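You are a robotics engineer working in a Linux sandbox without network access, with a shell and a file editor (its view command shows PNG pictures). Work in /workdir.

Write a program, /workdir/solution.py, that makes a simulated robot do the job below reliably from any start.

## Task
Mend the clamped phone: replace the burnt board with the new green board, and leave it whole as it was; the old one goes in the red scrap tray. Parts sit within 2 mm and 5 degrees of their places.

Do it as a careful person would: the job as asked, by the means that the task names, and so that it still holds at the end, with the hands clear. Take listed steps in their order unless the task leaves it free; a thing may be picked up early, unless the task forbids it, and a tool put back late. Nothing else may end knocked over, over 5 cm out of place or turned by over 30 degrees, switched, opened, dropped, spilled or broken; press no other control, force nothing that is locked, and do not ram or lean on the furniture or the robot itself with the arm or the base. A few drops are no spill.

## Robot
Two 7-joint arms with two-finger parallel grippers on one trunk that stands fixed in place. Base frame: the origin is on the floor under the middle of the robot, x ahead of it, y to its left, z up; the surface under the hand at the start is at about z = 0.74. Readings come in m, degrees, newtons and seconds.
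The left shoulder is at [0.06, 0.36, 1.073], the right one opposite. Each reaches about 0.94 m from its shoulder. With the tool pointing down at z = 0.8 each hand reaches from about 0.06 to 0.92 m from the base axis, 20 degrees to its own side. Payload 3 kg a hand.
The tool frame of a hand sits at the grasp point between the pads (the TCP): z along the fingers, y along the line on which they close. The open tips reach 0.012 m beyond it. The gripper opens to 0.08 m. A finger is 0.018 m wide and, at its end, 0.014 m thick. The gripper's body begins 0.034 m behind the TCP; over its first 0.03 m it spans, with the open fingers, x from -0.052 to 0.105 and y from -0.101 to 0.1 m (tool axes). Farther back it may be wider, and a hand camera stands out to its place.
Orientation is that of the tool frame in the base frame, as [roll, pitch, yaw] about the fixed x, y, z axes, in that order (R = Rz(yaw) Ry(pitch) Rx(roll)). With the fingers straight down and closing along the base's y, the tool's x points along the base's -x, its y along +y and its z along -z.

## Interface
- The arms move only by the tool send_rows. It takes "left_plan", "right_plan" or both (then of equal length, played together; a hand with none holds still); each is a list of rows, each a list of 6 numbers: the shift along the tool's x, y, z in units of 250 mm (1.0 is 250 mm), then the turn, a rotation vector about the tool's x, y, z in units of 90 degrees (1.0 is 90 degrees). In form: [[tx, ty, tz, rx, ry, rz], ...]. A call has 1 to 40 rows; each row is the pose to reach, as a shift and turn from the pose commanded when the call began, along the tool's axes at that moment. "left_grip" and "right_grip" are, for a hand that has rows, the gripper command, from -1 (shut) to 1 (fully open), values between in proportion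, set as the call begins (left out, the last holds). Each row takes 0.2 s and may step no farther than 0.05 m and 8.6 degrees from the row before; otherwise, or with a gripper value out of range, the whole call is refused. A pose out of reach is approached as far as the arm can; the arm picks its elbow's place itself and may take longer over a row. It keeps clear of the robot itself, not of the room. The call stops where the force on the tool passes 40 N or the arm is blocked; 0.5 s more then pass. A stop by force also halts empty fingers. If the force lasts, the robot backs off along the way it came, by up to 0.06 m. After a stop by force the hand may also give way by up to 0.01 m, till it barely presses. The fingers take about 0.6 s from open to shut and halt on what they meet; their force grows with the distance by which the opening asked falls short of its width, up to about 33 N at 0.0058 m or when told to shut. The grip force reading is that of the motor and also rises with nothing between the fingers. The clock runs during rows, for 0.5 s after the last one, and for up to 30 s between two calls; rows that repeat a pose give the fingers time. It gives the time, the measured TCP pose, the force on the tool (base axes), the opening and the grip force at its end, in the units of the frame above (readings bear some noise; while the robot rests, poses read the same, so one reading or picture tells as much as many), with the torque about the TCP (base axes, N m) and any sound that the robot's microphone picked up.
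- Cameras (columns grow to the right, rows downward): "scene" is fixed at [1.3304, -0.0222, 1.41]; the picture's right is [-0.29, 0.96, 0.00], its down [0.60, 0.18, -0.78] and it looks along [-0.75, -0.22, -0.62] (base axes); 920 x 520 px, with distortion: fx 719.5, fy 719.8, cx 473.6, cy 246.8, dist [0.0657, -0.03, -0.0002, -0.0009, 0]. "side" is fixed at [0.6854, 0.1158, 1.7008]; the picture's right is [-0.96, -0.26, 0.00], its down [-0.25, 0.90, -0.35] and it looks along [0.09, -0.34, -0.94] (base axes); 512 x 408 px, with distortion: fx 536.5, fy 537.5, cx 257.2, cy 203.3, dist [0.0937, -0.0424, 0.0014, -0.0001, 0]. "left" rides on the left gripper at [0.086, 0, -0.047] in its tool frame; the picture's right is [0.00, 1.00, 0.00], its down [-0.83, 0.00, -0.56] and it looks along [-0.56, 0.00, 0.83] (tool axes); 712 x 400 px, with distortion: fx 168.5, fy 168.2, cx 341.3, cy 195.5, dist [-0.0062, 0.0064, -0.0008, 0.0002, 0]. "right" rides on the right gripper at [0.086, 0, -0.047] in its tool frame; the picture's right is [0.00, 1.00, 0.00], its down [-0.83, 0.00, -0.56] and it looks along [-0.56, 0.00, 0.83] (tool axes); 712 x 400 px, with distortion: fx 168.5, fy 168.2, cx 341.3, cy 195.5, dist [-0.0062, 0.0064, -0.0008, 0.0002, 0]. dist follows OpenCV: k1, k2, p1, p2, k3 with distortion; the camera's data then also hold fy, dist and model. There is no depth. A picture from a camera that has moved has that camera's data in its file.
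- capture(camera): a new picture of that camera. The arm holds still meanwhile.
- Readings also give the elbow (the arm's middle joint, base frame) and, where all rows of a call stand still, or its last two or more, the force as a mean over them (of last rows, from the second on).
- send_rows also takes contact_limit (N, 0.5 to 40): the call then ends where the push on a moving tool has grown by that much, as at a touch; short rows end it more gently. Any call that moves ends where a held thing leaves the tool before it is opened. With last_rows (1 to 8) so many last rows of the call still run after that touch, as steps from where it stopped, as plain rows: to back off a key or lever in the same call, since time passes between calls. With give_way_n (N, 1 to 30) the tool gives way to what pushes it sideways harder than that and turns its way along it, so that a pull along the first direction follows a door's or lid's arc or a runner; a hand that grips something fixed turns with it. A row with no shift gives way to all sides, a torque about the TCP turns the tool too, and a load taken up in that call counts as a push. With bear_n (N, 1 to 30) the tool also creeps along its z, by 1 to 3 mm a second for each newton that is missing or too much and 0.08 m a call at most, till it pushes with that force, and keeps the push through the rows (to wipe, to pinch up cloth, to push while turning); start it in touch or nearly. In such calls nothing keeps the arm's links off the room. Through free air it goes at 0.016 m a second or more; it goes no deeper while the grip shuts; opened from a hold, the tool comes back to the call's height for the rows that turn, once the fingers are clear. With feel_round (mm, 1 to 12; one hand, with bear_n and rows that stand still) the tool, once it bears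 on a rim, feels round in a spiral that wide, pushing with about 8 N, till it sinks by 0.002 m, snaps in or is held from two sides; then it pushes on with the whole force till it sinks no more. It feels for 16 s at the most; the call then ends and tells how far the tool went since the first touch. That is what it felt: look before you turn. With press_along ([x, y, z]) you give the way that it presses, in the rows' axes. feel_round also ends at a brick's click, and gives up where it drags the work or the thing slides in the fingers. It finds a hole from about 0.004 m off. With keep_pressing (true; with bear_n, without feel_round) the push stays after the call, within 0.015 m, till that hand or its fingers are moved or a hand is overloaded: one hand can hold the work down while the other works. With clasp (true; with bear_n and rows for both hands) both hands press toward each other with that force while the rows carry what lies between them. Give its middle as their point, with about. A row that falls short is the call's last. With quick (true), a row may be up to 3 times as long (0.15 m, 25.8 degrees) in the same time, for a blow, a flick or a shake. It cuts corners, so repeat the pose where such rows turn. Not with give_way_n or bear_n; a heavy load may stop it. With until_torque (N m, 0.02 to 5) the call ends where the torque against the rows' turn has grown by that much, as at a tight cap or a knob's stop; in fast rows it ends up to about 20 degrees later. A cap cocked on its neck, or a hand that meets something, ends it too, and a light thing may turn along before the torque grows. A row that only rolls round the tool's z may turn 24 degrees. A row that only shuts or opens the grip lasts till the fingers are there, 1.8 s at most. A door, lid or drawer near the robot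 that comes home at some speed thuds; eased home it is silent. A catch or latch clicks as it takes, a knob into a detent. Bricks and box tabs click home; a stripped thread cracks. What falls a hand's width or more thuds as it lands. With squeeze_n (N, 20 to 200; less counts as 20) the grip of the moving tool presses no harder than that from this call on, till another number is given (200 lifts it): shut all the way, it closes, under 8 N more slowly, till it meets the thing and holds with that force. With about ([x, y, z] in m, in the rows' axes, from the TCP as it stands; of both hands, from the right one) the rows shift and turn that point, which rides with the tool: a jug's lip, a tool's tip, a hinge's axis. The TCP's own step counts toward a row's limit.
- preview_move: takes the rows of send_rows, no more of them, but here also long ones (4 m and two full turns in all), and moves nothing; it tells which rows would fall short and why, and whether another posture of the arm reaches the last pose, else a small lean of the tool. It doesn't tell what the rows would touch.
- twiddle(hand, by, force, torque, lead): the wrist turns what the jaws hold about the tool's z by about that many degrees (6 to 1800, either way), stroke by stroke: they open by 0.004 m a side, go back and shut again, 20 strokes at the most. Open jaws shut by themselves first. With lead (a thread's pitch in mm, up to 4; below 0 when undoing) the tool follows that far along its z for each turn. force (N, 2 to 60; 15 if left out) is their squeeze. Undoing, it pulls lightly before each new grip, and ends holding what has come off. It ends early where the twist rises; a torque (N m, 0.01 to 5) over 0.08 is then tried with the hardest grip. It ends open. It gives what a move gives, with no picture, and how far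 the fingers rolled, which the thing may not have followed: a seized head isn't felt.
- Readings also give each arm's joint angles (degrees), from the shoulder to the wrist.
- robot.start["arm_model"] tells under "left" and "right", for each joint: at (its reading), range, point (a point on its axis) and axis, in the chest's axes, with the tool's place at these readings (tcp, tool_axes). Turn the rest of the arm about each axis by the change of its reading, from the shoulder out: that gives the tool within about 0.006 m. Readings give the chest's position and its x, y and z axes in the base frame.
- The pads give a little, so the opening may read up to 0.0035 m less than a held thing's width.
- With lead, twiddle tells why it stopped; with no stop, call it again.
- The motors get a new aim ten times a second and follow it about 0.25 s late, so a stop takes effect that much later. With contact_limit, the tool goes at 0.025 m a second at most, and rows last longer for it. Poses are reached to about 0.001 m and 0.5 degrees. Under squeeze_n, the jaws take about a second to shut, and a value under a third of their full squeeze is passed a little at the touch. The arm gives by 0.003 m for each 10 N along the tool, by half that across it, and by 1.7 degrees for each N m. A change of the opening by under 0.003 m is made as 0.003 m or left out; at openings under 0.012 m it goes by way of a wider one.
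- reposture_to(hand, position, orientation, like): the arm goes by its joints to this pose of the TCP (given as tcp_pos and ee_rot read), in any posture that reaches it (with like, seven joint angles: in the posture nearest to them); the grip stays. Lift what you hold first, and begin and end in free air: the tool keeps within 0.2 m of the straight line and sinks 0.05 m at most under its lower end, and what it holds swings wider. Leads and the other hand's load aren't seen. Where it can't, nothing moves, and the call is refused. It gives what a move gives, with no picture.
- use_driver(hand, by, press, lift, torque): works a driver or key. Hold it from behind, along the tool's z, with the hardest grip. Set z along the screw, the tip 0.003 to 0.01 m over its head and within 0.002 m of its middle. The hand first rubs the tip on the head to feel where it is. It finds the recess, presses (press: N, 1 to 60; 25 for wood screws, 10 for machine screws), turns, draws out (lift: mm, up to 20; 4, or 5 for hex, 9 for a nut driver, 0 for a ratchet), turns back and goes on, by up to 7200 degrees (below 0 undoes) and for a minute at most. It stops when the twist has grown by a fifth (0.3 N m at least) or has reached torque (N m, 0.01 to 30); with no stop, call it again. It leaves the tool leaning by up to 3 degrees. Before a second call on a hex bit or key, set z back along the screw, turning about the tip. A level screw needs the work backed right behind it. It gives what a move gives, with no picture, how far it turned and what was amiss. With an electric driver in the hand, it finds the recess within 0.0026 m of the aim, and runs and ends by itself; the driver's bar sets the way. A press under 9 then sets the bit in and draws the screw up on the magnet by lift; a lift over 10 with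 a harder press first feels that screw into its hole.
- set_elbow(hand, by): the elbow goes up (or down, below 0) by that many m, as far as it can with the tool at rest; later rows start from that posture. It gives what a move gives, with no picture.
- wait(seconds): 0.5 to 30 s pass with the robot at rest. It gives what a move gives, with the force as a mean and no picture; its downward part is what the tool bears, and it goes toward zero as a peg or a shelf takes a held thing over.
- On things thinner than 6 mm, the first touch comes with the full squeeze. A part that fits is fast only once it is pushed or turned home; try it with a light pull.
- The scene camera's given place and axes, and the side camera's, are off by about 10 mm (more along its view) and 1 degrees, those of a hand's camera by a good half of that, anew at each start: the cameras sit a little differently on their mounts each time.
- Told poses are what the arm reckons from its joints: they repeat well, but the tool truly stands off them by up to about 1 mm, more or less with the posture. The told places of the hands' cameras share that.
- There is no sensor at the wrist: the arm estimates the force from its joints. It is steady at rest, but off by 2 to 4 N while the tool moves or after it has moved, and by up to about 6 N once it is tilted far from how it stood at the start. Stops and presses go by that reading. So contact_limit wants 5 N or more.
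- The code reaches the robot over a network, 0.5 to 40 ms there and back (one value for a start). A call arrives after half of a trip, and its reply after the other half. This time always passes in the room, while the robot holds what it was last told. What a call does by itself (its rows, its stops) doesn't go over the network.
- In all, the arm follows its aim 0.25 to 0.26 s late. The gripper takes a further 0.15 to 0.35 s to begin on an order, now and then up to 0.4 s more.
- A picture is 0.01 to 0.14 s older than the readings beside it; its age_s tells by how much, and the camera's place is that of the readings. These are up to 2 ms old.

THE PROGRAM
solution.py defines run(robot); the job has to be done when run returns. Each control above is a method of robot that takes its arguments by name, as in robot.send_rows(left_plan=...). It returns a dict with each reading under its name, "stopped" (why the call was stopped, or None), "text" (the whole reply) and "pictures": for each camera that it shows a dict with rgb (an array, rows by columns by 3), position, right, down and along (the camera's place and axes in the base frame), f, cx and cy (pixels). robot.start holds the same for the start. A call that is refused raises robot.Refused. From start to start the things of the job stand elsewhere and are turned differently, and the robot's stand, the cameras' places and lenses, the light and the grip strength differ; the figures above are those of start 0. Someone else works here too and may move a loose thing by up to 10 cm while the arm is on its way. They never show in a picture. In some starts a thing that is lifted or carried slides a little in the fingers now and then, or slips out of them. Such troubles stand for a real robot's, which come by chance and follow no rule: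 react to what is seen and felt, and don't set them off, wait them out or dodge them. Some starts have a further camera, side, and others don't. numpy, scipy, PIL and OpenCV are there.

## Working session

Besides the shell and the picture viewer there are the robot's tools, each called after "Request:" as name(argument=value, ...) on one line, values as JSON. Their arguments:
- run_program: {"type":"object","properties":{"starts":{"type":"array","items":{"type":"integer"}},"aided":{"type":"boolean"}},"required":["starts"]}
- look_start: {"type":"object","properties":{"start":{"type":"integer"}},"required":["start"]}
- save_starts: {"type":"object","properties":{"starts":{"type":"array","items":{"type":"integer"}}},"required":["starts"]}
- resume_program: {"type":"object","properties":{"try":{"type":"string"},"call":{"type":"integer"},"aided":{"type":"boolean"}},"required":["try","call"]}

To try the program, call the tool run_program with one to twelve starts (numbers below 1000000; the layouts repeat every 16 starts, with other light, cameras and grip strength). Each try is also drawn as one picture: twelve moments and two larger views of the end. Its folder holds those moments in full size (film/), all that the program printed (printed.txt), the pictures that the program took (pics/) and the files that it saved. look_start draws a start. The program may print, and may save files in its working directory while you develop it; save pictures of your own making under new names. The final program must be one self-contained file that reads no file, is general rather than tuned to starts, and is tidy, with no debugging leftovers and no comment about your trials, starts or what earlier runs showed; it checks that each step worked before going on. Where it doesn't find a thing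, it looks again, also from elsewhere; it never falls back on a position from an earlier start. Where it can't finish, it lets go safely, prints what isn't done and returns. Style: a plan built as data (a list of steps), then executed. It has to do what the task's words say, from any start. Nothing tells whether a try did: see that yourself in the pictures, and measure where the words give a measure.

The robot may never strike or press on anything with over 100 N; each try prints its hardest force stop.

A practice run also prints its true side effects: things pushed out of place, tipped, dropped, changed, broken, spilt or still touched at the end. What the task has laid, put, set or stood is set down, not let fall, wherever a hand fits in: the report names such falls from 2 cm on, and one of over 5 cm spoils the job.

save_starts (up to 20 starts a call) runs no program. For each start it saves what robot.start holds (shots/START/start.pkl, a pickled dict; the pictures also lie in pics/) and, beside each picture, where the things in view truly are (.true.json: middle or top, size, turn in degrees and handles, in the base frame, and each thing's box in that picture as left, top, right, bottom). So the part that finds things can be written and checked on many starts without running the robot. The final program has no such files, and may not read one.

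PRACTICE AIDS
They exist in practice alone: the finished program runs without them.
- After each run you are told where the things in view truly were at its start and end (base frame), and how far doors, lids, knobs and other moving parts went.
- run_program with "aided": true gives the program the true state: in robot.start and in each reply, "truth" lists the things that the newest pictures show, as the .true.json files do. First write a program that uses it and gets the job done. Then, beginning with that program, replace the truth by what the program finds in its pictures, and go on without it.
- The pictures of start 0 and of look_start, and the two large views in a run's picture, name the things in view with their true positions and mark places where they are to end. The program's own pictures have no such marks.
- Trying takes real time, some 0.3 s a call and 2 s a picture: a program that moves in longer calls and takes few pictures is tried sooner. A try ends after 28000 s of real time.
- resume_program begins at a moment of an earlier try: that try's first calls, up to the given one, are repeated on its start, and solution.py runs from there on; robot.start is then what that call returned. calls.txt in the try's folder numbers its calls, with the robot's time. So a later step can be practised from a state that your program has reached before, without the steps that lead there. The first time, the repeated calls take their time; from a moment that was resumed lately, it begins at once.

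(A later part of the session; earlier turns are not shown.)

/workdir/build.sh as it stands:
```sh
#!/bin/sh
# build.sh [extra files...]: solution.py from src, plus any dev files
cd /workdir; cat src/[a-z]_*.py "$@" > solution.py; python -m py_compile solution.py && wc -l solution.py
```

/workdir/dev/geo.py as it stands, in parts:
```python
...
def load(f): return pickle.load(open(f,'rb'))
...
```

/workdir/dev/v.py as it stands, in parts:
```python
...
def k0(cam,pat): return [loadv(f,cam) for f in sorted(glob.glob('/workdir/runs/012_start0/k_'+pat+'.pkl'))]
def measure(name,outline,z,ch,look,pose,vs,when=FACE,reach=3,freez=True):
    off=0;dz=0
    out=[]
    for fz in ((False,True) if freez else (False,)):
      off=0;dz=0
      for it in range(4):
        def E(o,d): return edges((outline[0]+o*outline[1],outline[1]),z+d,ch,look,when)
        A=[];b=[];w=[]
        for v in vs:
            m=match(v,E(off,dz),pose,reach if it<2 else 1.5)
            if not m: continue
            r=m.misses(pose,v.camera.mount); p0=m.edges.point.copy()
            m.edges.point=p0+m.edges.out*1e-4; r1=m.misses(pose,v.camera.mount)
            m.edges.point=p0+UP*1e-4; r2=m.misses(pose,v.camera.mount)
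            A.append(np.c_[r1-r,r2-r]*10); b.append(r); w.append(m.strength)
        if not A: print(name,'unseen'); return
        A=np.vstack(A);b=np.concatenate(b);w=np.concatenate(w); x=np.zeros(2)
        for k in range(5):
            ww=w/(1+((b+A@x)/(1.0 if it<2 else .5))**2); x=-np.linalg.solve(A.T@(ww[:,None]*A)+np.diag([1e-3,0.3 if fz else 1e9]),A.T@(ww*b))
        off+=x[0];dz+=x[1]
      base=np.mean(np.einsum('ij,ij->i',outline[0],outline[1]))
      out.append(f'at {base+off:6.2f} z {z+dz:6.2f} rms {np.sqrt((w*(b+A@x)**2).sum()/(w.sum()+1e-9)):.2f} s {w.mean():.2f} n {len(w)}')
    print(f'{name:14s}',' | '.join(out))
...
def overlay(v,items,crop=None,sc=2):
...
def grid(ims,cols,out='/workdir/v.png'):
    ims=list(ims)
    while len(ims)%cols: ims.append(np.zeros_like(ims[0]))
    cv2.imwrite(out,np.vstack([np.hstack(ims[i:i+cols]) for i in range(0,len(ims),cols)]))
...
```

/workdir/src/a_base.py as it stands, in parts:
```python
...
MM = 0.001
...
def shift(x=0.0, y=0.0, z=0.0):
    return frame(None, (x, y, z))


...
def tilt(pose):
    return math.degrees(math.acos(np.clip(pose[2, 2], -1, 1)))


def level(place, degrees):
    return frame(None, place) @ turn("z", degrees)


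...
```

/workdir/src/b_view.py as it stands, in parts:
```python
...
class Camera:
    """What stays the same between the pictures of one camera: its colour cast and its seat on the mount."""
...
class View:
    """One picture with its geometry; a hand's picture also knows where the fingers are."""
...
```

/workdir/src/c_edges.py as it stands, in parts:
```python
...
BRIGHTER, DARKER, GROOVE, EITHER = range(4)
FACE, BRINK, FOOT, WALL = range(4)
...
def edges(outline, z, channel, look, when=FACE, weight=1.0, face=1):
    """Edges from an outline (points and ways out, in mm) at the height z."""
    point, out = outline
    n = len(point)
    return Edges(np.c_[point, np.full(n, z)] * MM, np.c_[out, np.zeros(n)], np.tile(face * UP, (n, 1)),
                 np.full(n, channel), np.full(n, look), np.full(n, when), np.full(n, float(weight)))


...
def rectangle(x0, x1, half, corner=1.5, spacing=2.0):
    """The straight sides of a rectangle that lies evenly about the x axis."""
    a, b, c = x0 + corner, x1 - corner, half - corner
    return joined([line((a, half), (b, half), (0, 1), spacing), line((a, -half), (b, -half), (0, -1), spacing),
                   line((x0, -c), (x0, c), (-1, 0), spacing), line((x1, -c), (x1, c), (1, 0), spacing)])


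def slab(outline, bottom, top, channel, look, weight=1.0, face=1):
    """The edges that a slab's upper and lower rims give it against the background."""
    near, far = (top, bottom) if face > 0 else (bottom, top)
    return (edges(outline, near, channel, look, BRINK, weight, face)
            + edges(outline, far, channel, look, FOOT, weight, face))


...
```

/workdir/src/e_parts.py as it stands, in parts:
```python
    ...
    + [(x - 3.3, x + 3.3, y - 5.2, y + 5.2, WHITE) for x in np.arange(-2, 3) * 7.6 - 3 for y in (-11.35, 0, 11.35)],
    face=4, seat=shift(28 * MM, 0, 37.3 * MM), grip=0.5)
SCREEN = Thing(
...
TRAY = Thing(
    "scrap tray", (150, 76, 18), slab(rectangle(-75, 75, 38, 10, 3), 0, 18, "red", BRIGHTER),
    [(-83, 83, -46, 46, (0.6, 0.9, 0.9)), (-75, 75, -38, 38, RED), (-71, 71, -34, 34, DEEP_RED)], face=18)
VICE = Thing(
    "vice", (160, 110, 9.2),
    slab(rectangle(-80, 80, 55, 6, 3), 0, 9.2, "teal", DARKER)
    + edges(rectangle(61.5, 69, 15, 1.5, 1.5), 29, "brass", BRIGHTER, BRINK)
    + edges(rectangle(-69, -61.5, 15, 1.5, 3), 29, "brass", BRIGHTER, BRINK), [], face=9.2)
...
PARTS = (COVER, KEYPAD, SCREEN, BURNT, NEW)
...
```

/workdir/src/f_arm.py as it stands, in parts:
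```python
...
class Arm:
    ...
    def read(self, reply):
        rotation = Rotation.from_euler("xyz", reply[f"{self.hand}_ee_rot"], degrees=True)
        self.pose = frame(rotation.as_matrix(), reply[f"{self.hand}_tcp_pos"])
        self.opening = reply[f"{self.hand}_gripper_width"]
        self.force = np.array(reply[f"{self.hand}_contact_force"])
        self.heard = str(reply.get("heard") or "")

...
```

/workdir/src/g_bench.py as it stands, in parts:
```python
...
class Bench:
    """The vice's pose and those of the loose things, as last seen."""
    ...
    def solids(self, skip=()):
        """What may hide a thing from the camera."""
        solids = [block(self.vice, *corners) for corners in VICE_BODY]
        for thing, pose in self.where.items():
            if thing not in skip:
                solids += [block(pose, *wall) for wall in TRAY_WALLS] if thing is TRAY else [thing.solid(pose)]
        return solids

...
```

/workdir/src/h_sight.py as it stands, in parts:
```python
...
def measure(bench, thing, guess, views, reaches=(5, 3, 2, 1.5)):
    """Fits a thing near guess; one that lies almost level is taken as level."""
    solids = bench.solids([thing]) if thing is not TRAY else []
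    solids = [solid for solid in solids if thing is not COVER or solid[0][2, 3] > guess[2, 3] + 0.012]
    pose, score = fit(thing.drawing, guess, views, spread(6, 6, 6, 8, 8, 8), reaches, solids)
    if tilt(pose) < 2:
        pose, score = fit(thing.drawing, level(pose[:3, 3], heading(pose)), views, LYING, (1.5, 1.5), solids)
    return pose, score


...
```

```bash
cd /workdir; grep -v -E '^    play|look' runs/014_start9/log.txt | cut -c1-170; grep -A14 'Done: put the cover on' runs/014_start9/log.txt | cut -c1-150; tail -22 runs/014_start9/log.txt | cut -c1-150 | head -12
```

```text
  find_phone [835.4 -197.9 751.4 h90.5 t1.7] 0.95
  find_phone [834.9 -198.6 750.8 h90.0 t0.7] 0.92
  find_phone [831.5 -200.7 751.6 h90.3 t1.0] 0.95
  find_phone [832.6 -204.9 751.1 h90.4 t1.1] 0.95
  find_phone [836.0 -206.1 750.6 h90.1 t0.8] 0.93
  calibrate [835.5 -202.9 751.0 h90.0 t0.1] 0.92 mount 0.8 3.3 2.3 0.0 -0.1 -0.2
  calibrate [835.5 -203.0 747.2 h90.0 t0.1] 0.92 mount 0.8 1.1 5.4 0.0 -0.1 -0.2
   measure scrap tray 1 [629.8 -202.9 746.2 h89.7 t4.2] 0.96 seat  TRUE [0.631, -0.203, 0.757] foot [0.748, 0.766] h90 t0
   measure scrap tray 1 [629.8 -202.9 746.2 h-90.3 t4.2] 0.96 seat  TRUE [0.631, -0.203, 0.757] foot [0.748, 0.766] h90 t0
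   measure scrap tray 1 [643.2 -193.5 762.9 h91.2 t3.4] 0.62 seat  TRUE [0.631, -0.203, 0.757] foot [0.748, 0.766] h90 t0
   measure scrap tray 1 [643.1 -193.6 762.8 h-88.9 t3.3] 0.62 seat  TRUE [0.631, -0.203, 0.757] foot [0.748, 0.766] h90 t0
   measure scrap tray 1 [629.7 -188.6 745.9 h90.2 t4.0] 0.88 seat  TRUE [0.631, -0.203, 0.757] foot [0.748, 0.766] h90 t0
  hunt scrap tray [629.8 -202.9 746.2 h89.7 t4.2] 0.96 TRUE [0.631, -0.203, 0.757] foot [0.748, 0.766] h90 t0
   measure new board 1 [713.8 -202.7 755.7 h90.0 t0.0] 0.93 seat  TRUE [0.714, -0.203, 0.758] foot [0.756, 0.759] h90 t0
   measure new board 1 [713.8 -202.7 755.7 h90.0 t0.0] 0.93 seat  TRUE [0.714, -0.203, 0.758] foot [0.756, 0.759] h90 t0
   measure new board 1 [713.8 -202.7 755.8 h90.0 t0.0] 0.93 seat  TRUE [0.714, -0.203, 0.758] foot [0.756, 0.759] h90 t0
   measure new board 1 [713.8 -202.7 755.8 h90.0 t0.0] 0.93 seat  TRUE [0.714, -0.203, 0.758] foot [0.756, 0.759] h90 t0
   measure new board 1 [717.4 -202.8 741.0 h112.7 t10.7] 0.18 seat  TRUE [0.714, -0.203, 0.758] foot [0.756, 0.759] h90 t0
  hunt new board [713.8 -202.7 755.7 h90.0 t0.0] 0.93 TRUE [0.714, -0.203, 0.758] foot [0.756, 0.759] h90 t0
Done: find the phone, the new board and the tray
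  vice [835.6 -202.8 747.2 h90.0 t0.0]
   measure front cover 1 [835.6 -203.2 777.4 h90.0 t0.0] 0.87 seat -0.4 0.1 -0.0 -0.0 -0.0 0.0 TRUE [0.836, -0.203, 0.785] foot [0.778, 0.791] h90 t0
   measure front cover 1 [835.5 -203.1 777.6 h90.0 t0.0] 0.82 seat -0.3 0.2 0.2 -0.0 -0.0 0.0 TRUE [0.836, -0.203, 0.785] foot [0.778, 0.791] h90 t0
   measure front cover 2 [835.5 -203.2 777.5 h90.0 t0.0] 0.84 seat -0.3 0.1 0.1 0.0 -0.0 0.0 TRUE [0.836, -0.203, 0.785] foot [0.778, 0.791] h90 t0
  in_hand front cover 0.3 0.1 0.1 0.0 -0.6 0.0 0.74 [835.1 -203.0 805.5 h90.0 t0.6] TRUE [0.836, -0.203, 0.813] foot [0.806, 0.819] h90 t0
  in_hand front cover 0.4 0.1 -0.1 0.1 -0.6 0.1 0.78 [696.6 7.9 778.5 h90.1 t0.6] TRUE [0.697, 0.008, 0.786] foot [0.779, 0.792] h90 t0
   measure front cover 1 [695.8 7.1 739.1 h90.0 t0.0] 0.88 seat  TRUE [0.696, 0.008, 0.747] foot [0.74, 0.753] h90 t0
Done: take the cover off
  vice [835.0 -202.5 747.2 h90.1 t0.0]
   measure keypad 1 [835.5 -175.1 784.9 h90.4 t0.0] 0.89 seat -0.6 -0.5 0.4 -0.0 -0.0 0.3 TRUE [0.836, -0.175, 0.789] foot [0.785, 0.792] h90 t0
   measure keypad 1 [835.7 -175.4 784.6 h90.4 t0.0] 0.76 seat -0.9 -0.8 0.1 -0.0 -0.0 0.3 TRUE [0.836, -0.175, 0.789] foot [0.785, 0.792] h90 t0
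   measure keypad 2 [835.6 -175.2 784.8 h90.4 t0.0] 0.81 seat -0.7 -0.6 0.3 -0.0 -0.0 0.3 TRUE [0.836, -0.175, 0.789] foot [0.785, 0.792] h90 t0
  in_hand keypad 0.1 0.1 0.1 0.0 -0.6 0.0 0.76 [835.1 -175.3 802.7 h90.4 t0.6] TRUE [0.836, -0.176, 0.807] foot [0.804, 0.81] h90 t0
  in_hand keypad 0.3 0.2 0.1 0.0 -0.7 0.0 0.8 [724.8 -112.7 779.4 h89.9 t0.5] TRUE [0.725, -0.113, 0.783] foot [0.78, 0.787] h90 t0
   measure keypad 1 [725.4 -112.8 747.2 h90.2 t0.0] 0.9 seat  TRUE [0.726, -0.113, 0.751] foot [0.748, 0.755] h90 t0
Done: take the keypad out
  vice [835.0 -202.8 747.2 h90.1 t0.0]
   measure screen 1 [835.4 -231.2 784.0 h90.0 t0.0] 0.95 seat -0.4 -0.4 -0.4 -0.0 -0.0 -0.0 TRUE [0.836, -0.231, 0.787] foot [0.785, 0.789] h90 t0
   measure screen 1 [835.5 -231.4 784.0 h90.1 t0.0] 0.98 seat -0.6 -0.5 -0.5 -0.0 -0.0 0.1 TRUE [0.836, -0.231, 0.787] foot [0.785, 0.789] h90 t0
   measure screen 2 [835.5 -231.3 784.1 h90.1 t0.0] 0.96 seat -0.5 -0.5 -0.3 -0.0 -0.0 0.0 TRUE [0.836, -0.231, 0.787] foot [0.785, 0.789] h90 t0
  in_hand screen 0.3 0.3 -0.2 0.1 0.2 -0.0 0.89 [835.1 -231.0 802.2 h90.0 t0.2] TRUE [0.836, -0.231, 0.805] foot [0.803, 0.807] h90 t0
  in_hand screen 0.4 0.1 -0.1 0.1 0.0 -0.1 0.87 [794.5 -322.4 778.7 h89.6 t0.1] TRUE [0.795, -0.322, 0.782] foot [0.78, 0.784] h90 t0
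   measure screen 1 [795.2 -321.8 746.4 h90.2 t0.0] 0.92 seat  TRUE [0.796, -0.322, 0.75] foot [0.748, 0.752] h90 t0
Done: take the screen out
  vice [835.3 -202.9 747.2 h90.1 t0.0]
   measure burnt board 1 [835.3 -202.8 781.3 h90.1 t0.0] 0.87 seat 0.1 0.0 0.1 -0.0 -0.0 0.0 TRUE [0.836, -0.203, 0.784] foot [0.782, 0.785] h90 t0
   measure burnt board 1 [835.0 -202.9 781.0 h90.0 t0.0] 0.85 seat 0.0 0.3 -0.2 -0.0 -0.0 -0.0 TRUE [0.836, -0.203, 0.784] foot [0.782, 0.785] h90 t0
   measure burnt board 2 [835.1 -202.8 781.1 h90.1 t0.0] 0.84 seat 0.1 0.1 -0.1 -0.0 -0.0 0.0 TRUE [0.836, -0.203, 0.784] foot [0.782, 0.785] h90 t0
  in_hand burnt board -0.0 0.0 -0.5 0.2 -0.0 -0.1 0.82 [835.1 -203.1 802.0 h90.0 t0.1] TRUE [0.835, -0.203, 0.805] foot [0.803, 0.807] h90 t0
  in_hand burnt board -0.1 0.3 -0.2 0.1 -0.2 -0.1 0.86 [629.3 -202.8 781.2 h89.6 t4.1] TRUE [0.63, -0.203, 0.784] foot [0.781, 0.787] h90 t4
   measure burnt board 1 [629.6 -203.4 750.8 h89.4 t0.0] 0.87 seat  TRUE [0.63, -0.203, 0.754] foot [0.752, 0.755] h89 t0
Done: put the burnt board in the scrap tray
   measure new board 1 [713.8 -202.7 754.9 h90.0 t0.0] 0.94 seat  TRUE [0.714, -0.203, 0.758] foot [0.756, 0.759] h90 t0
   measure new board 1 [713.6 -202.8 754.9 h90.0 t0.0] 0.93 seat  TRUE [0.714, -0.203, 0.758] foot [0.756, 0.759] h90 t0
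   measure new board 2 [713.7 -202.7 755.0 h90.0 t0.0] 0.92 seat  TRUE [0.714, -0.203, 0.758] foot [0.756, 0.759] h90 t0
  in_hand new board -0.3 0.1 0.0 -0.0 0.0 0.0 0.91 [713.4 -202.8 782.2 h90.0 t0.0] TRUE [0.714, -0.203, 0.785] foot [0.783, 0.786] h90 t0
  in_hand new board -0.3 0.1 -0.4 -0.0 -0.0 0.0 0.91 [835.7 -202.6 802.6 h90.0 t0.5] TRUE [0.836, -0.202, 0.805] foot [0.803, 0.807] h90 t1
  vice [835.1 -202.7 747.2 h90.0 t0.0]
  vice [835.2 -203.3 747.2 h90.0 t0.0]
   measure new board 1 [834.8 -203.3 781.4 h90.0 t0.0] 0.88 seat -0.1 0.3 0.3 -0.0 -0.0 0.0 TRUE [0.835, -0.203, 0.784] foot [0.782, 0.785] h90 t0
Done: fit the new board
   measure screen 1 [795.2 -321.9 746.7 h90.1 t0.0] 0.92 seat  TRUE [0.796, -0.322, 0.75] foot [0.748, 0.752] h90 t0
   measure screen 1 [795.0 -322.0 746.5 h90.1 t0.0] 0.98 seat  TRUE [0.796, -0.322, 0.75] foot [0.748, 0.752] h90 t0
   measure screen 2 [795.1 -322.0 746.5 h90.1 t0.0] 0.94 seat  TRUE [0.796, -0.322, 0.75] foot [0.748, 0.752] h90 t0
  in_hand screen -0.2 -0.1 0.4 0.0 0.1 -0.1 0.86 [795.3 -322.0 779.5 h90.0 t0.1] TRUE [0.796, -0.322, 0.783] foot [0.781, 0.784] h90 t0
  in_hand screen -0.6 0.0 0.4 0.0 0.2 -0.1 0.88 [834.9 -232.0 802.1 h90.0 t0.2] TRUE [0.835, -0.232, 0.805] foot [0.803, 0.807] h90 t0
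  vice [835.2 -203.2 747.2 h90.0 t0.0]
  vice [835.2 -202.6 747.2 h90.1 t0.0]
   measure screen 1 [835.2 -231.3 783.9 h89.7 t0.0] 0.93 seat -0.7 0.0 -0.5 -0.0 -0.0 -0.3 TRUE [0.836, -0.231, 0.787] foot [0.785, 0.789] h90 t0
Done: fit the screen
   measure keypad 1 [725.2 -113.1 747.2 h90.2 t0.0] 0.86 seat  TRUE [0.726, -0.113, 0.751] foot [0.748, 0.755] h90 t0
   measure keypad 1 [725.2 -112.2 747.5 h90.2 t0.0] 0.81 seat  TRUE [0.726, -0.113, 0.751] foot [0.748, 0.755] h90 t0
   measure keypad 2 [725.2 -113.2 746.9 h90.2 t0.0] 0.83 seat  TRUE [0.726, -0.113, 0.751] foot [0.748, 0.755] h90 t0
  in_hand keypad 1.1 0.1 0.5 0.0 -0.5 -0.0 0.82 [725.3 -112.2 779.6 h90.2 t0.4] TRUE [0.726, -0.113, 0.783] foot [0.78, 0.787] h90 t0
  in_hand keypad 0.8 0.2 0.2 0.0 -0.3 -0.0 0.77 [835.0 -173.3 801.9 h90.2 t0.3] TRUE [0.835, -0.174, 0.806] foot [0.803, 0.809] h90 t0
  vice [835.1 -205.2 747.2 h90.1 t0.0]
  vice [835.1 -202.9 747.2 h90.1 t0.0]
   measure keypad 1 [835.3 -175.7 784.7 h90.1 t0.0] 0.85 seat -0.9 -0.1 0.3 -0.0 -0.0 0.1 TRUE [0.836, -0.176, 0.789] foot [0.785, 0.792] h90 t0
Done: fit the keypad
   measure front cover 1 [695.7 7.3 739.0 h90.1 t0.0] 0.87 seat  TRUE [0.696, 0.008, 0.747] foot [0.74, 0.753] h90 t0
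   measure front cover 1 [695.8 7.3 739.4 h90.0 t0.0] 0.9 seat  TRUE [0.696, 0.008, 0.747] foot [0.74, 0.753] h90 t0
   measure front cover 2 [695.8 7.3 739.4 h90.0 t0.0] 0.87 seat  TRUE [0.696, 0.008, 0.747] foot [0.74, 0.753] h90 t0
  in_hand front cover 1.6 0.2 0.7 0.0 -0.4 0.2 0.75 [695.7 8.3 779.4 h90.2 t0.2] TRUE [0.696, 0.008, 0.786] foot [0.779, 0.793] h90 t0
  in_hand front cover 1.5 -0.1 0.2 0.1 -0.5 0.1 0.72 [834.8 -200.6 806.3 h90.2 t0.5] TRUE [0.835, -0.201, 0.813] foot [0.807, 0.82] h90 t0
  vice [835.4 -202.8 747.2 h90.2 t0.0]
  vice [835.3 -202.9 747.2 h90.0 t0.1]
   measure front cover 1 [835.2 -203.6 778.4 h90.6 t0.0] 0.88 seat -0.8 0.1 1.0 -0.0 -0.1 0.6 TRUE [0.836, -0.203, 0.786] foot [0.779, 0.792] h91 t0
Done: put the cover on
  vice [835.2 -203.1 747.2 h90.0 t0.1]
   measure front cover 1 [835.1 -203.4 777.2 h90.4 t0.0] 0.87 seat -0.4 0.1 -0.2 -0.0 -0.1 0.4 TRUE [0.836, -0.203, 0.785] foot [0.778, 0.791] h90 t0
Done: press the cover home
Done: take the hand away
real 279 cpu 19
Done: put the cover on
    play 6 to [835.3 -206.9 810.0 h90.0 t179.9] e -0.1 -0.2 0.0 0.1 -0.0 -0.1 F [ 0.4 -0.1  1.6] w 0.038  
    play 3 to [835.3 -206.9 807.7 h90.0 t179.9] e 0.4 0.5 -0.5 0.1 -0.0 -0.1 F [ 0.3 -0.3 -0.2] w 0.038  
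    play 4 to [835.3 -206.9 800.7 h90.0 t179.9] e 0.1 0.4 -3.3 0.1 -0.0 -0.2 F [-1.9 -0.2  6.3] w 0.038  
    play 2 to [834.9 -206.8 798.7 h90.0 t179.9] e -0.1 0.8 -5.2 -0.0 0.1 -0.2 F [-1.7  0.3  9.1] w 0.038  
    play 2 to [834.6 -206.8 796.7 h90.0 t179.9] e -0.1 1.0 -7.2 -0.1 -0.0 -0.1 F [-1.7 -0.8 12.1] w 0.038  
    play 2 to [834.3 -206.8 794.7 h90.0 t179.9] e 0.1 1.4 -9.1 -0.1 -0.0 -0.1 F [-3.2 -1.4 15. ] w 0.038  
    play 2 to [833.8 -207.0 792.7 h90.0 t179.9] e 0.3 1.8 -11.0 -0.3 -0.0 -0.1 F [-2.1 -0.4 18. ] w 0.038  
    play 2 to [833.4 -207.0 790.7 h90.0 t179.9] e -0.0 1.8 -11.8 -0.3 0.1 -0.0 F [-0.4  0.5 18.7] w 0.0383  snap
    play 6 to [835.3 -206.9 817.7 h90.0 t179.9] e -0.0 -0.1 -0.4 -0.1 -0.0 -0.0 F [ 0.  -0.3  1. ] w 0.038  
    play 5 to [834.8 -233.7 833.4 h90.0 t180.0] e 0.2 -0.2 0.4 -0.1 -0.1 -0.0 F [ 1.2 -2.   0.2] w 0.038  
  look v048 call 210 t 274.9 [834.6 -233.5 833.0 h90.0 t179.9]
  vice [835.2 -203.1 747.2 h90.0 t0.1]
   measure front cover 1 [835.1 -203.4 777.2 h90.4 t0.0] 0.87 seat -0.4 0.1 -0.2 -0.0 -0.1 0.4 TRUE [0.836, -0.203, 0.785] foot [0.778, 0.791] h90 t0
Done: press the cover home
  look v047 call 199 t 262.1 [834.5 -233.5 833.1 h90.1 t179.9]
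  vice [835.3 -202.9 747.2 h90.0 t0.1]
   measure front cover 1 [835.2 -203.6 778.4 h90.6 t0.0] 0.88 seat -0.8 0.1 1.0 -0.0 -0.1 0.6 TRUE [0.836, -0.203, 0.786] foot [0.779, 0.792] h91 t0
Done: put the cover on
    play 6 to [835.3 -206.9 810.0 h90.0 t179.9] e -0.1 -0.2 0.0 0.1 -0.0 -0.1 F [ 0.4 -0.1  1.6] w 0.038  
    play 3 to [835.3 -206.9 807.7 h90.0 t179.9] e 0.4 0.5 -0.5 0.1 -0.0 -0.1 F [ 0.3 -0.3 -0.2] w 0.038  
    play 4 to [835.3 -206.9 800.7 h90.0 t179.9] e 0.1 0.4 -3.3 0.1 -0.0 -0.2 F [-1.9 -0.2  6.3] w 0.038  
    play 2 to [834.9 -206.8 798.7 h90.0 t179.9] e -0.1 0.8 -5.2 -0.0 0.1 -0.2 F [-1.7  0.3  9.1] w 0.038  
    play 2 to [834.6 -206.8 796.7 h90.0 t179.9] e -0.1 1.0 -7.2 -0.1 -0.0 -0.1 F [-1.7 -0.8 12.1] w 0.038  
    play 2 to [834.3 -206.8 794.7 h90.0 t179.9] e 0.1 1.4 -9.1 -0.1 -0.0 -0.1 F [-3.2 -1.4 15. ] w 0.038  
    play 2 to [833.8 -207.0 792.7 h90.0 t179.9] e 0.3 1.8 -11.0 -0.3 -0.0 -0.1 F [-2.1 -0.4 18. ] w 0.038  
    play 2 to [833.4 -207.0 790.7 h90.0 t179.9] e -0.0 1.8 -11.8 -0.3 0.1 -0.0 F [-0.4  0.5 18.7] w 0.0383  snap
```

```bash
cd /workdir; cat >> dev/v.py <<'E'
for _f in sorted(glob.glob('/workdir/src/[f-h]_*.py')): exec(open(_f).read().replace('def measure(','def measure_('))
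THINGS={t.name:t for t in PARTS+(TRAY,)}
def lv(run,n):
    d=pickle.load(open(glob.glob(f'/workdir/runs/{run}*/v{n:03d}.pkl')[0],'rb')); cam=Camera.__new__(Camera); cam.mount=d['mount']; cam.grey=d['grey']
    v=View(d['picture'],cam,d['tool'],d['opening']); v.name=f'{run} v{n}'; v.d=d; v.truth=d['truth']
    if d['vice'] is not None:
        v.bench=Bench(d['vice']); v.bench.where={THINGS[k]:p for k,p in d['where'].items()}
    return v
E
grep -B1 -E 'in_hand (burnt|keypad)' runs/014_start9/log.txt | grep look
cat > t.py <<'E'
exec(open('dev/v.py').read())
a=lv('014',41); b=lv('014',26); c=lv('014',1); c.camera.mount=a.camera.mount; d=lv('014',27)
T=level((.6302,-.2029,.7472),90)
grid([overlay(a,[(VICE.drawing,a.bench.vice,a.bench.solids())],(200,60,500,300),3),overlay(b,[(TRAY.drawing,T)],(200,60,500,300),3),overlay(c,[(TRAY.drawing,T)],(100,20,400,260),3),overlay(d,[(TRAY.drawing,T)],(200,0,500,240),3)],2)
E
python t.py
```

```text
  look v015 call 59 t 91.6 [835.2 -175.1 815.6 h90.4 t179.7]
  look v016 call 61 t 94.9 [725.0 -112.6 792.2 h89.9 t179.9]
  look v025 call 103 t 144.6 [835.1 -202.8 815.1 h90.1 t179.8]
  look v026 call 105 t 148.0 [628.7 -202.5 794.0 h89.7 t175.8]
  look v040 call 168 t 221.6 [725.5 -113.7 791.7 h90.1 t179.9]
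  look v041 call 170 t 224.2 [835.2 -174.4 814.3 h90.1 t179.9]
```

View /workdir/v.png

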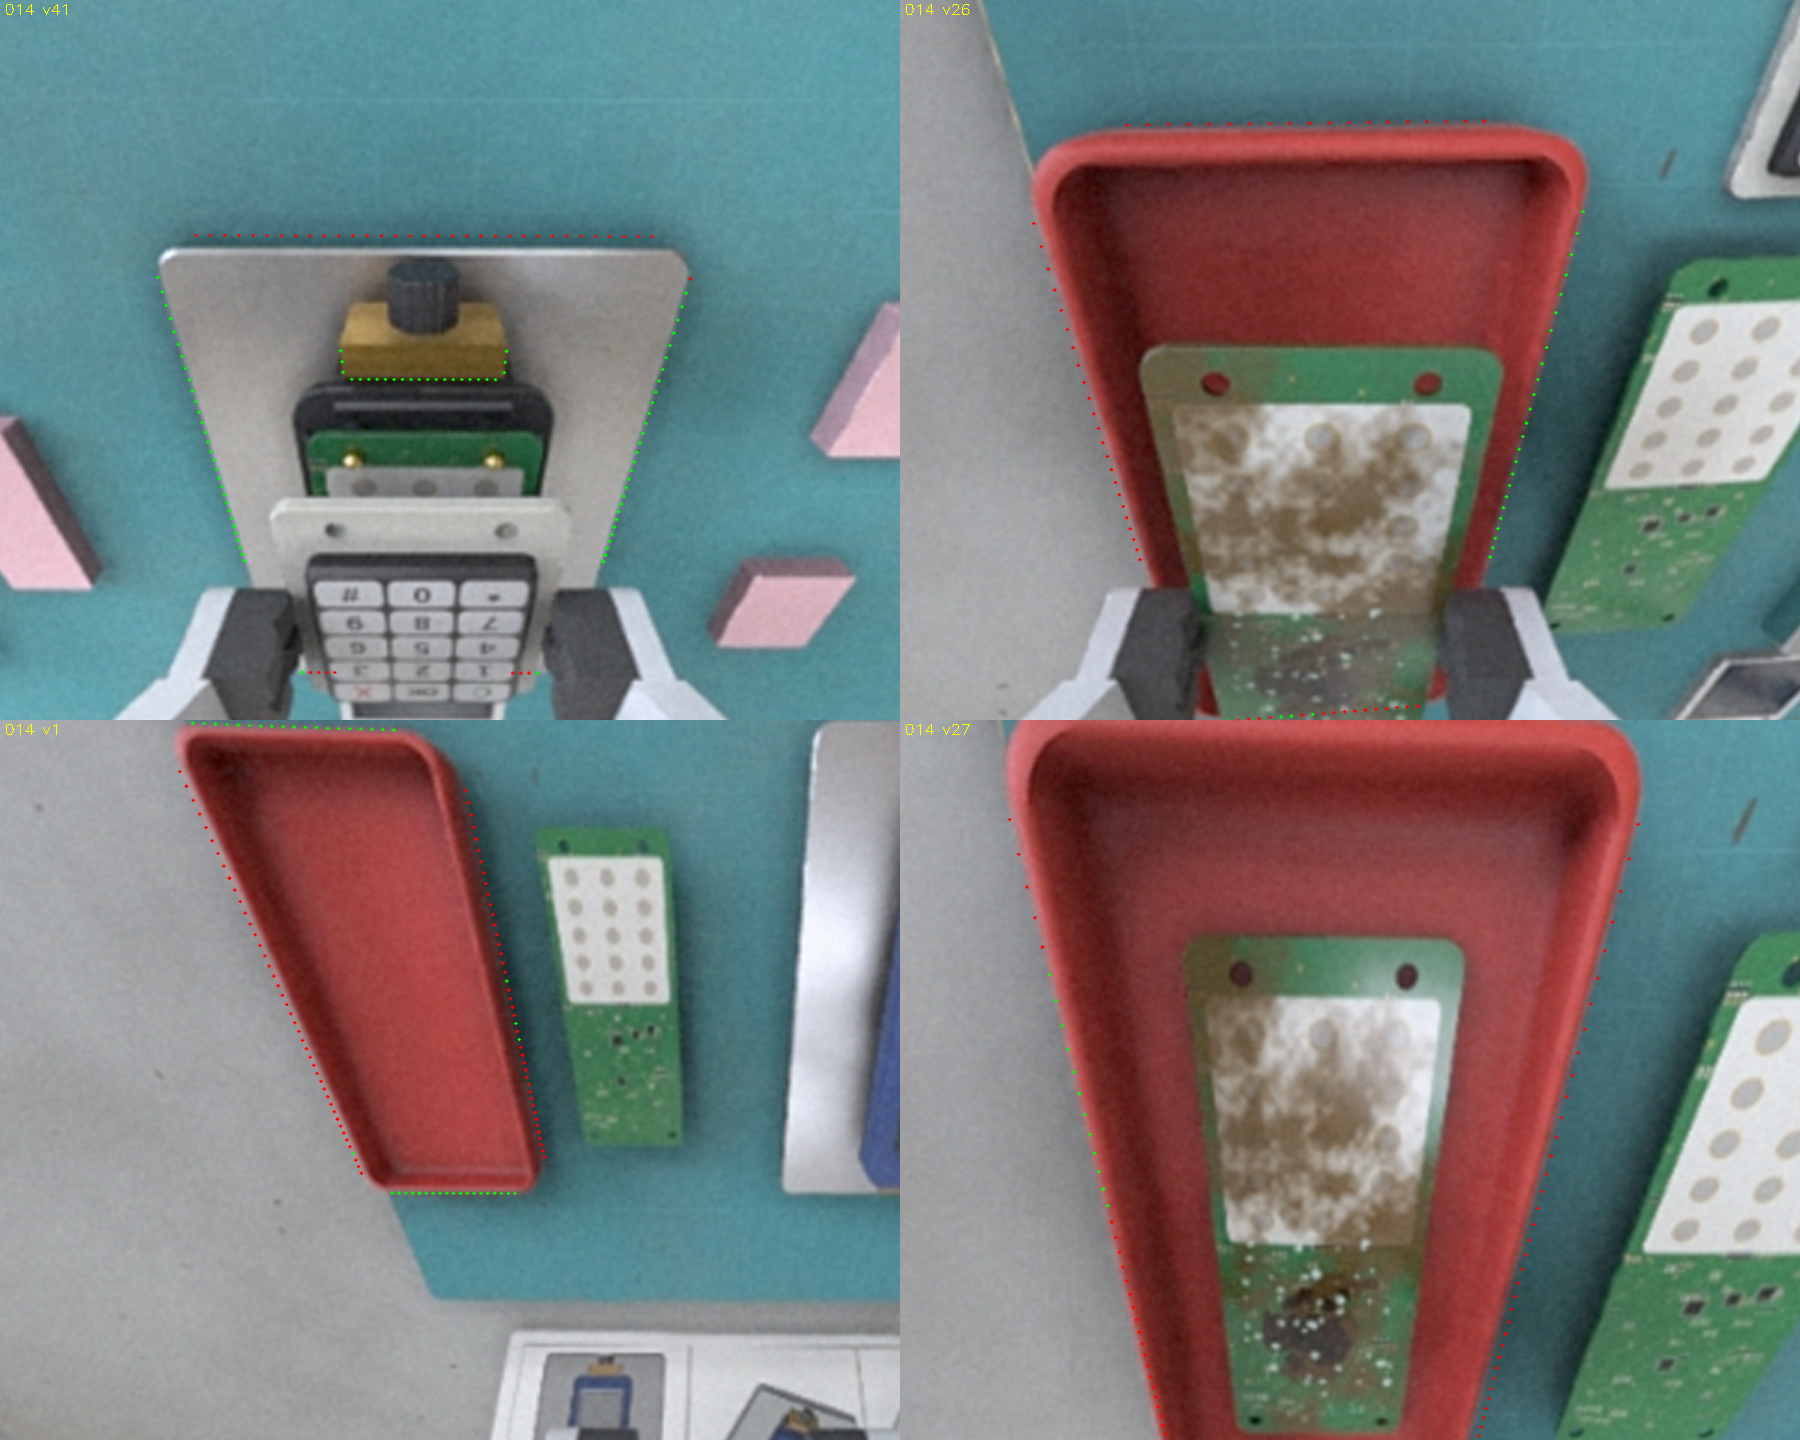

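```bash
cd /workdir; python - <<'E'
s=open('src/e_parts.py').read()
s=s.replace('slab(rectangle(-80, 80, 55, 6, 3), 0, 9.2, "teal", DARKER)','edges(rectangle(-80, 80, 55, 6, 3), 9, "teal", DARKER)')
s=s.replace('''    "scrap tray", (150, 76, 18), slab(rectangle(-75, 75, 38, 10, 3), 0, 18, "red", BRIGHTER),
''','''    "scrap tray", (150, 76, 18),
    edges(rectangle(-74.7, 74.7, 37.7, 10, 3), 16.5, "red", BRIGHTER, BRINK)
    + edges(rectangle(-73, 73, 36, 10, 3), 1.5, "red", BRIGHTER, FOOT, 0.3),
''')
s=s.replace('seat=shift(28 * MM, 0, 37.3 * MM)','seat=shift(27.5 * MM, 0, 37.3 * MM)')
open('src/e_parts.py','w').write(s)
s=open('src/h_sight.py').read()
s=s.replace("    if tilt(pose) < 2:","    if tilt(pose) < (5 if thing is TRAY else 2):")
open('src/h_sight.py','w').write(s)
E
./build.sh dev/hook.py
```

```text
1207 solution.py
```

Request:
run_program(starts=[2,5,6,7,10,11,13,15], aided=true)

```text
start 2: the program ran to its end; ended at 286 s after 213 calls; force stops 0; side effects: none; picture: runs/015_start2/film.png
truly, at the start (base frame, m): new green board middle [0.714, -0.203, 0.758], turned -180.0 degrees; small screen middle [0.836, -0.231, 0.787], turned -180.0 degrees; keypad middle [0.836, -0.175, 0.789], turned -180.0 degrees; rear shell middle [0.836, -0.203, 0.781], turned -180.0 degrees; front cover middle [0.836, -0.203, 0.785], turned -180.0 degrees; scrap top [0.631, -0.203, 0.752], turned -180.0 degrees; red scrap tray middle [0.631, -0.203, 0.757], turned -180.0 degrees; repair leaflet middle [0.825, -0.477, 0.873], turned -180.0 degrees
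truly, at the end (base frame, m): new green board middle [0.836, -0.202, 0.784], turned -180.0 degrees; small screen middle [0.836, -0.231, 0.787], turned -180.0 degrees; keypad middle [0.836, -0.175, 0.789], turned -180.0 degrees; rear shell middle [0.836, -0.203, 0.781], turned -180.0 degrees; front cover middle [0.836, -0.203, 0.785], turned 180.0 degrees; burnt board middle [0.631, -0.201, 0.754], turned -180.0 degrees; scrap top [0.631, -0.203, 0.752], turned -180.0 degrees; red scrap tray middle [0.631, -0.203, 0.757], turned -180.0 degrees; phone vice middle [0.836, -0.203, 0.762], turned -180.0 degrees; repair job board middle [0.836, -0.213, 0.748], turned -180.0 degrees; repair leaflet middle [0.825, -0.477, 0.873], turned -180.0 degrees

start 5: the program ran to its end; ended at 325 s after 199 calls; force stops 0; side effects: none; picture: runs/015_start5/film.png
truly, at the start (base frame, m): new green board middle [0.714, -0.203, 0.758], turned -180.0 degrees; small screen middle [0.836, -0.231, 0.787], turned -180.0 degrees; keypad middle [0.836, -0.175, 0.789], turned -180.0 degrees; rear shell middle [0.836, -0.203, 0.781], turned -180.0 degrees; front cover middle [0.836, -0.203, 0.785], turned -180.0 degrees; scrap top [0.631, -0.203, 0.752], turned -180.0 degrees; red scrap tray middle [0.631, -0.203, 0.757], turned -180.0 degrees
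truly, at the end (base frame, m): new green board middle [0.777, -0.204, 0.758], turned 0.0 degrees; small screen middle [0.797, -0.322, 0.75], turned 180.0 degrees; keypad middle [0.726, -0.113, 0.751], turned -180.0 degrees; rear shell middle [0.836, -0.203, 0.781], turned -180.0 degrees; front cover middle [0.696, 0.007, 0.747], turned 180.0 degrees; burnt board middle [0.631, -0.201, 0.754], turned -180.0 degrees; scrap top [0.631, -0.203, 0.752], turned -180.0 degrees; phone vice middle [0.836, -0.203, 0.762], turned -180.0 degrees; repair job board middle [0.836, -0.213, 0.748], turned -180.0 degrees; red scrap tray middle [0.631, -0.203, 0.757], turned -180.0 degrees; repair leaflet middle [0.861, -0.479, 0.873], turned -178.0 degrees
Setback (fit the new board): the arm stopped: stopped in row 9 (right hand): the held thing left the tool; the
Setback (fit the new board): the new board is not to be seen
Setback (fit the new board): the new board is not to be seen
Setback (fit the new board): the new board is not to be seen
Setback (fit the new board): the new board is not to be seen
Not done: fit the new board; fit the screen; fit the keypad; put the cover on; press the cover home; take the

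start 6: the program ran to its end; ended at 189 s after 138 calls; force stops 0; side effects: none; picture: runs/015_start6/film.png
truly, at the start (base frame, m): new green board middle [0.714, -0.203, 0.758], turned -180.0 degrees; small screen middle [0.836, -0.231, 0.787], turned -180.0 degrees; keypad middle [0.836, -0.175, 0.789], turned -180.0 degrees; rear shell middle [0.836, -0.203, 0.781], turned -180.0 degrees; front cover middle [0.836, -0.203, 0.785], turned -180.0 degrees; scrap top [0.631, -0.203, 0.752], turned -180.0 degrees; red scrap tray middle [0.631, -0.203, 0.757], turned -180.0 degrees
truly, at the end (base frame, m): new green board middle [0.754, -0.201, 0.75], turned 179.0 degrees; small screen middle [0.796, -0.323, 0.75], turned 179.0 degrees; keypad middle [0.727, -0.112, 0.751], turned -180.0 degrees; rear shell middle [0.836, -0.203, 0.781], turned -180.0 degrees; front cover middle [0.7, 0.008, 0.747], turned 179.0 degrees; burnt board middle [0.631, -0.201, 0.754], turned -180.0 degrees; scrap top [0.631, -0.203, 0.752], turned -180.0 degrees; phone vice middle [0.836, -0.203, 0.762], turned -180.0 degrees; repair job board middle [0.836, -0.213, 0.748], turned -180.0 degrees; red scrap tray middle [0.631, -0.203, 0.757], turned -180.0 degrees; repair leaflet middle [0.855, -0.479, 0.873], turned -179.0 degrees
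Setback (fit the new board): the arm stopped: stopped in row 6 (right hand): the held thing left the tool; the
Setback (fit the new board): the fingers can't get at the new board
Setback (fit the new board): the fingers can't get at the new board
Setback (fit the new board): the fingers can't get at the new board
Setback (fit the new board): the fingers can't get at the new board
Not done: fit the new board; fit the screen; fit the keypad; put the cover on; press the cover home; take the

start 7: the program ran to its end; ended at 284 s after 218 calls; force stops 0; side effects: none; picture: runs/015_start7/film.png
truly, at the start (base frame, m): new green board middle [0.714, -0.203, 0.758], turned 180.0 degrees; small screen middle [0.836, -0.231, 0.787], turned -180.0 degrees; keypad middle [0.836, -0.176, 0.789], turned 180.0 degrees; rear shell middle [0.836, -0.203, 0.781], turned -180.0 degrees; front cover middle [0.836, -0.203, 0.785], turned -180.0 degrees; scrap top [0.631, -0.203, 0.752], turned 180.0 degrees; red scrap tray middle [0.631, -0.203, 0.757], turned 180.0 degrees; repair leaflet middle [0.837, -0.477, 0.873], turned -179.0 degrees
truly, at the end (base frame, m): new green board middle [0.836, -0.202, 0.784], turned -180.0 degrees; small screen middle [0.836, -0.23, 0.787], turned -180.0 degrees; keypad middle [0.836, -0.175, 0.789], turned 180.0 degrees; rear shell middle [0.836, -0.203, 0.781], turned -180.0 degrees; front cover middle [0.836, -0.203, 0.785], turned -180.0 degrees; burnt board middle [0.631, -0.201, 0.754], turned 180.0 degrees; scrap top [0.631, -0.203, 0.752], turned -180.0 degrees; red scrap tray middle [0.631, -0.203, 0.757], turned -180.0 degrees; phone vice middle [0.836, -0.203, 0.762], turned -180.0 degrees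; repair job board middle [0.836, -0.213, 0.748], turned -180.0 degrees; repair leaflet middle [0.837, -0.477, 0.873], turned -179.0 degrees

start 10: the program ran to its end; ended at 313 s after 234 calls; force stops 0; side effects: none; picture: runs/015_start10/film.png
truly, at the start (base frame, m): new green board middle [0.714, -0.203, 0.758], turned -180.0 degrees; small screen middle [0.836, -0.231, 0.787], turned -180.0 degrees; keypad middle [0.836, -0.175, 0.789], turned -180.0 degrees; rear shell middle [0.836, -0.203, 0.781], turned -180.0 degrees; front cover middle [0.836, -0.203, 0.785], turned -180.0 degrees; scrap top [0.631, -0.203, 0.752], turned -180.0 degrees; red scrap tray middle [0.631, -0.203, 0.757], turned -180.0 degrees
truly, at the end (base frame, m): new green board middle [0.836, -0.203, 0.784], turned -180.0 degrees; small screen middle [0.836, -0.231, 0.787], turned 180.0 degrees; keypad middle [0.837, -0.175, 0.789], turned -179.0 degrees; rear shell middle [0.836, -0.203, 0.781], turned 180.0 degrees; front cover middle [0.836, -0.203, 0.785], turned 180.0 degrees; burnt board middle [0.631, -0.201, 0.754], turned -180.0 degrees; scrap top [0.631, -0.203, 0.752], turned -180.0 degrees; red scrap tray middle [0.631, -0.203, 0.757], turned -180.0 degrees; phone vice middle [0.836, -0.203, 0.762], turned 180.0 degrees; repair job board middle [0.836, -0.213, 0.748], turned -180.0 degrees; repair leaflet middle [0.87, -0.483, 0.873], turned 180.0 degrees
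Setback (put the cover on): the arm stopped: stopped in row 7 (right hand): the held thing left the tool; the

start 11: the program ran to its end; ended at 198 s after 146 calls; force stops 0; side effects: none; picture: runs/015_start11/film.png
truly, at the start (base frame, m): new green board middle [0.714, -0.203, 0.758], turned -180.0 degrees; small screen middle [0.836, -0.231, 0.787], turned -180.0 degrees; keypad middle [0.836, -0.175, 0.789], turned -180.0 degrees; rear shell middle [0.836, -0.203, 0.781], turned -180.0 degrees; front cover middle [0.836, -0.203, 0.785], turned -180.0 degrees; scrap top [0.631, -0.203, 0.752], turned -180.0 degrees; red scrap tray middle [0.631, -0.203, 0.757], turned -180.0 degrees; repair leaflet middle [0.859, -0.474, 0.873], turned -179.0 degrees; phone vice middle [0.836, -0.203, 0.762], turned -180.0 degrees; repair job board middle [0.836, -0.213, 0.748], turned -180.0 degrees
truly, at the end (base frame, m): new green board middle [0.629, -0.202, 0.757], turned 180.0 degrees; small screen middle [0.795, -0.323, 0.75], turned 180.0 degrees; keypad middle [0.726, -0.112, 0.751], turned -180.0 degrees; rear shell middle [0.836, -0.203, 0.781], turned -180.0 degrees; front cover middle [0.697, 0.009, 0.747], turned 180.0 degrees; burnt board middle [0.644, -0.201, 0.754], turned 180.0 degrees; scrap top [0.631, -0.203, 0.752], turned -180.0 degrees; red scrap tray middle [0.631, -0.203, 0.757], turned -180.0 degrees; phone vice middle [0.836, -0.203, 0.762], turned -180.0 degrees; repair job board middle [0.836, -0.213, 0.748], turned -180.0 degrees; repair leaflet middle [0.859, -0.474, 0.873], turned -179.0 degrees
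Setback (put the burnt board in the scrap tray): the arm stopped: stopped in row 13 (right hand): the held thi
Setback (fit the new board): the fingers can't get at the new board
Setback (fit the new board): the fingers can't get at the new board
Setback (fit the new board): the fingers can't get at the new board
Setback (fit the new board): the fingers can't get at the new board
Setback (fit the new board): the fingers can't get at the new board
Not done: fit the new board; fit the screen; fit the keypad; put the cover on; press the cover home; take the

start 13: the program ran to its end; ended at 319 s after 241 calls; force stops 0; side effects: none; picture: runs/015_start13/film.png
truly, at the start (base frame, m): new green board middle [0.714, -0.203, 0.758], turned -180.0 degrees; small screen middle [0.836, -0.231, 0.787], turned -180.0 degrees; keypad middle [0.836, -0.175, 0.789], turned -180.0 degrees; rear shell middle [0.836, -0.203, 0.781], turned -180.0 degrees; front cover middle [0.836, -0.203, 0.785], turned -180.0 degrees; scrap top [0.631, -0.203, 0.752], turned -180.0 degrees; red scrap tray middle [0.631, -0.203, 0.757], turned -180.0 degrees
truly, at the end (base frame, m): new green board middle [0.836, -0.202, 0.784], turned -180.0 degrees; small screen middle [0.836, -0.23, 0.787], turned -180.0 degrees; keypad middle [0.836, -0.175, 0.789], turned -179.0 degrees; rear shell middle [0.836, -0.203, 0.781], turned -180.0 degrees; front cover middle [0.836, -0.203, 0.785], turned -180.0 degrees; burnt board middle [0.631, -0.201, 0.754], turned -180.0 degrees; scrap top [0.631, -0.203, 0.752], turned -180.0 degrees; red scrap tray middle [0.631, -0.203, 0.757], turned -180.0 degrees; phone vice middle [0.836, -0.203, 0.762], turned -180.0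 degrees; repair job board middle [0.836, -0.213, 0.748], turned -180.0 degrees; repair leaflet middle [0.836, -0.479, 0.873], turned -180.0 degrees
Setback (take the keypad out): the arm stopped: stopped in row 10 (right hand): the held thing left the tool; 
Setback (fit the new board): the arm stopped: stopped in row 7 (right hand): the held thing left the tool; the

start 15: the program ran to its end; ended at 279 s after 214 calls; force stops 0; side effects: none; picture: runs/015_start15/film.png
truly, at the start (base frame, m): new green board middle [0.714, -0.203, 0.758], turned -180.0 degrees; small screen middle [0.836, -0.231, 0.787], turned -180.0 degrees; keypad middle [0.836, -0.175, 0.789], turned -180.0 degrees; rear shell middle [0.836, -0.203, 0.781], turned -180.0 degrees; front cover middle [0.836, -0.203, 0.785], turned -180.0 degrees; scrap top [0.631, -0.203, 0.752], turned -180.0 degrees; red scrap tray middle [0.631, -0.203, 0.757], turned -180.0 degrees; repair leaflet middle [0.836, -0.479, 0.873], turned -180.0 degrees
truly, at the end (base frame, m): new green board middle [0.836, -0.202, 0.784], turned 180.0 degrees; small screen middle [0.836, -0.23, 0.787], turned -180.0 degrees; keypad middle [0.836, -0.175, 0.789], turned 180.0 degrees; rear shell middle [0.836, -0.203, 0.781], turned -180.0 degrees; front cover middle [0.836, -0.203, 0.785], turned 180.0 degrees; burnt board middle [0.63, -0.201, 0.754], turned 180.0 degrees; scrap top [0.631, -0.203, 0.752], turned -180.0 degrees; red scrap tray middle [0.631, -0.203, 0.757], turned -180.0 degrees; phone vice middle [0.836, -0.203, 0.762], turned -180.0 degrees; repair job board middle [0.836, -0.213, 0.748], turned -180.0 degrees; repair leaflet middle [0.836, -0.479, 0.873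], turned -180.0 degrees
```

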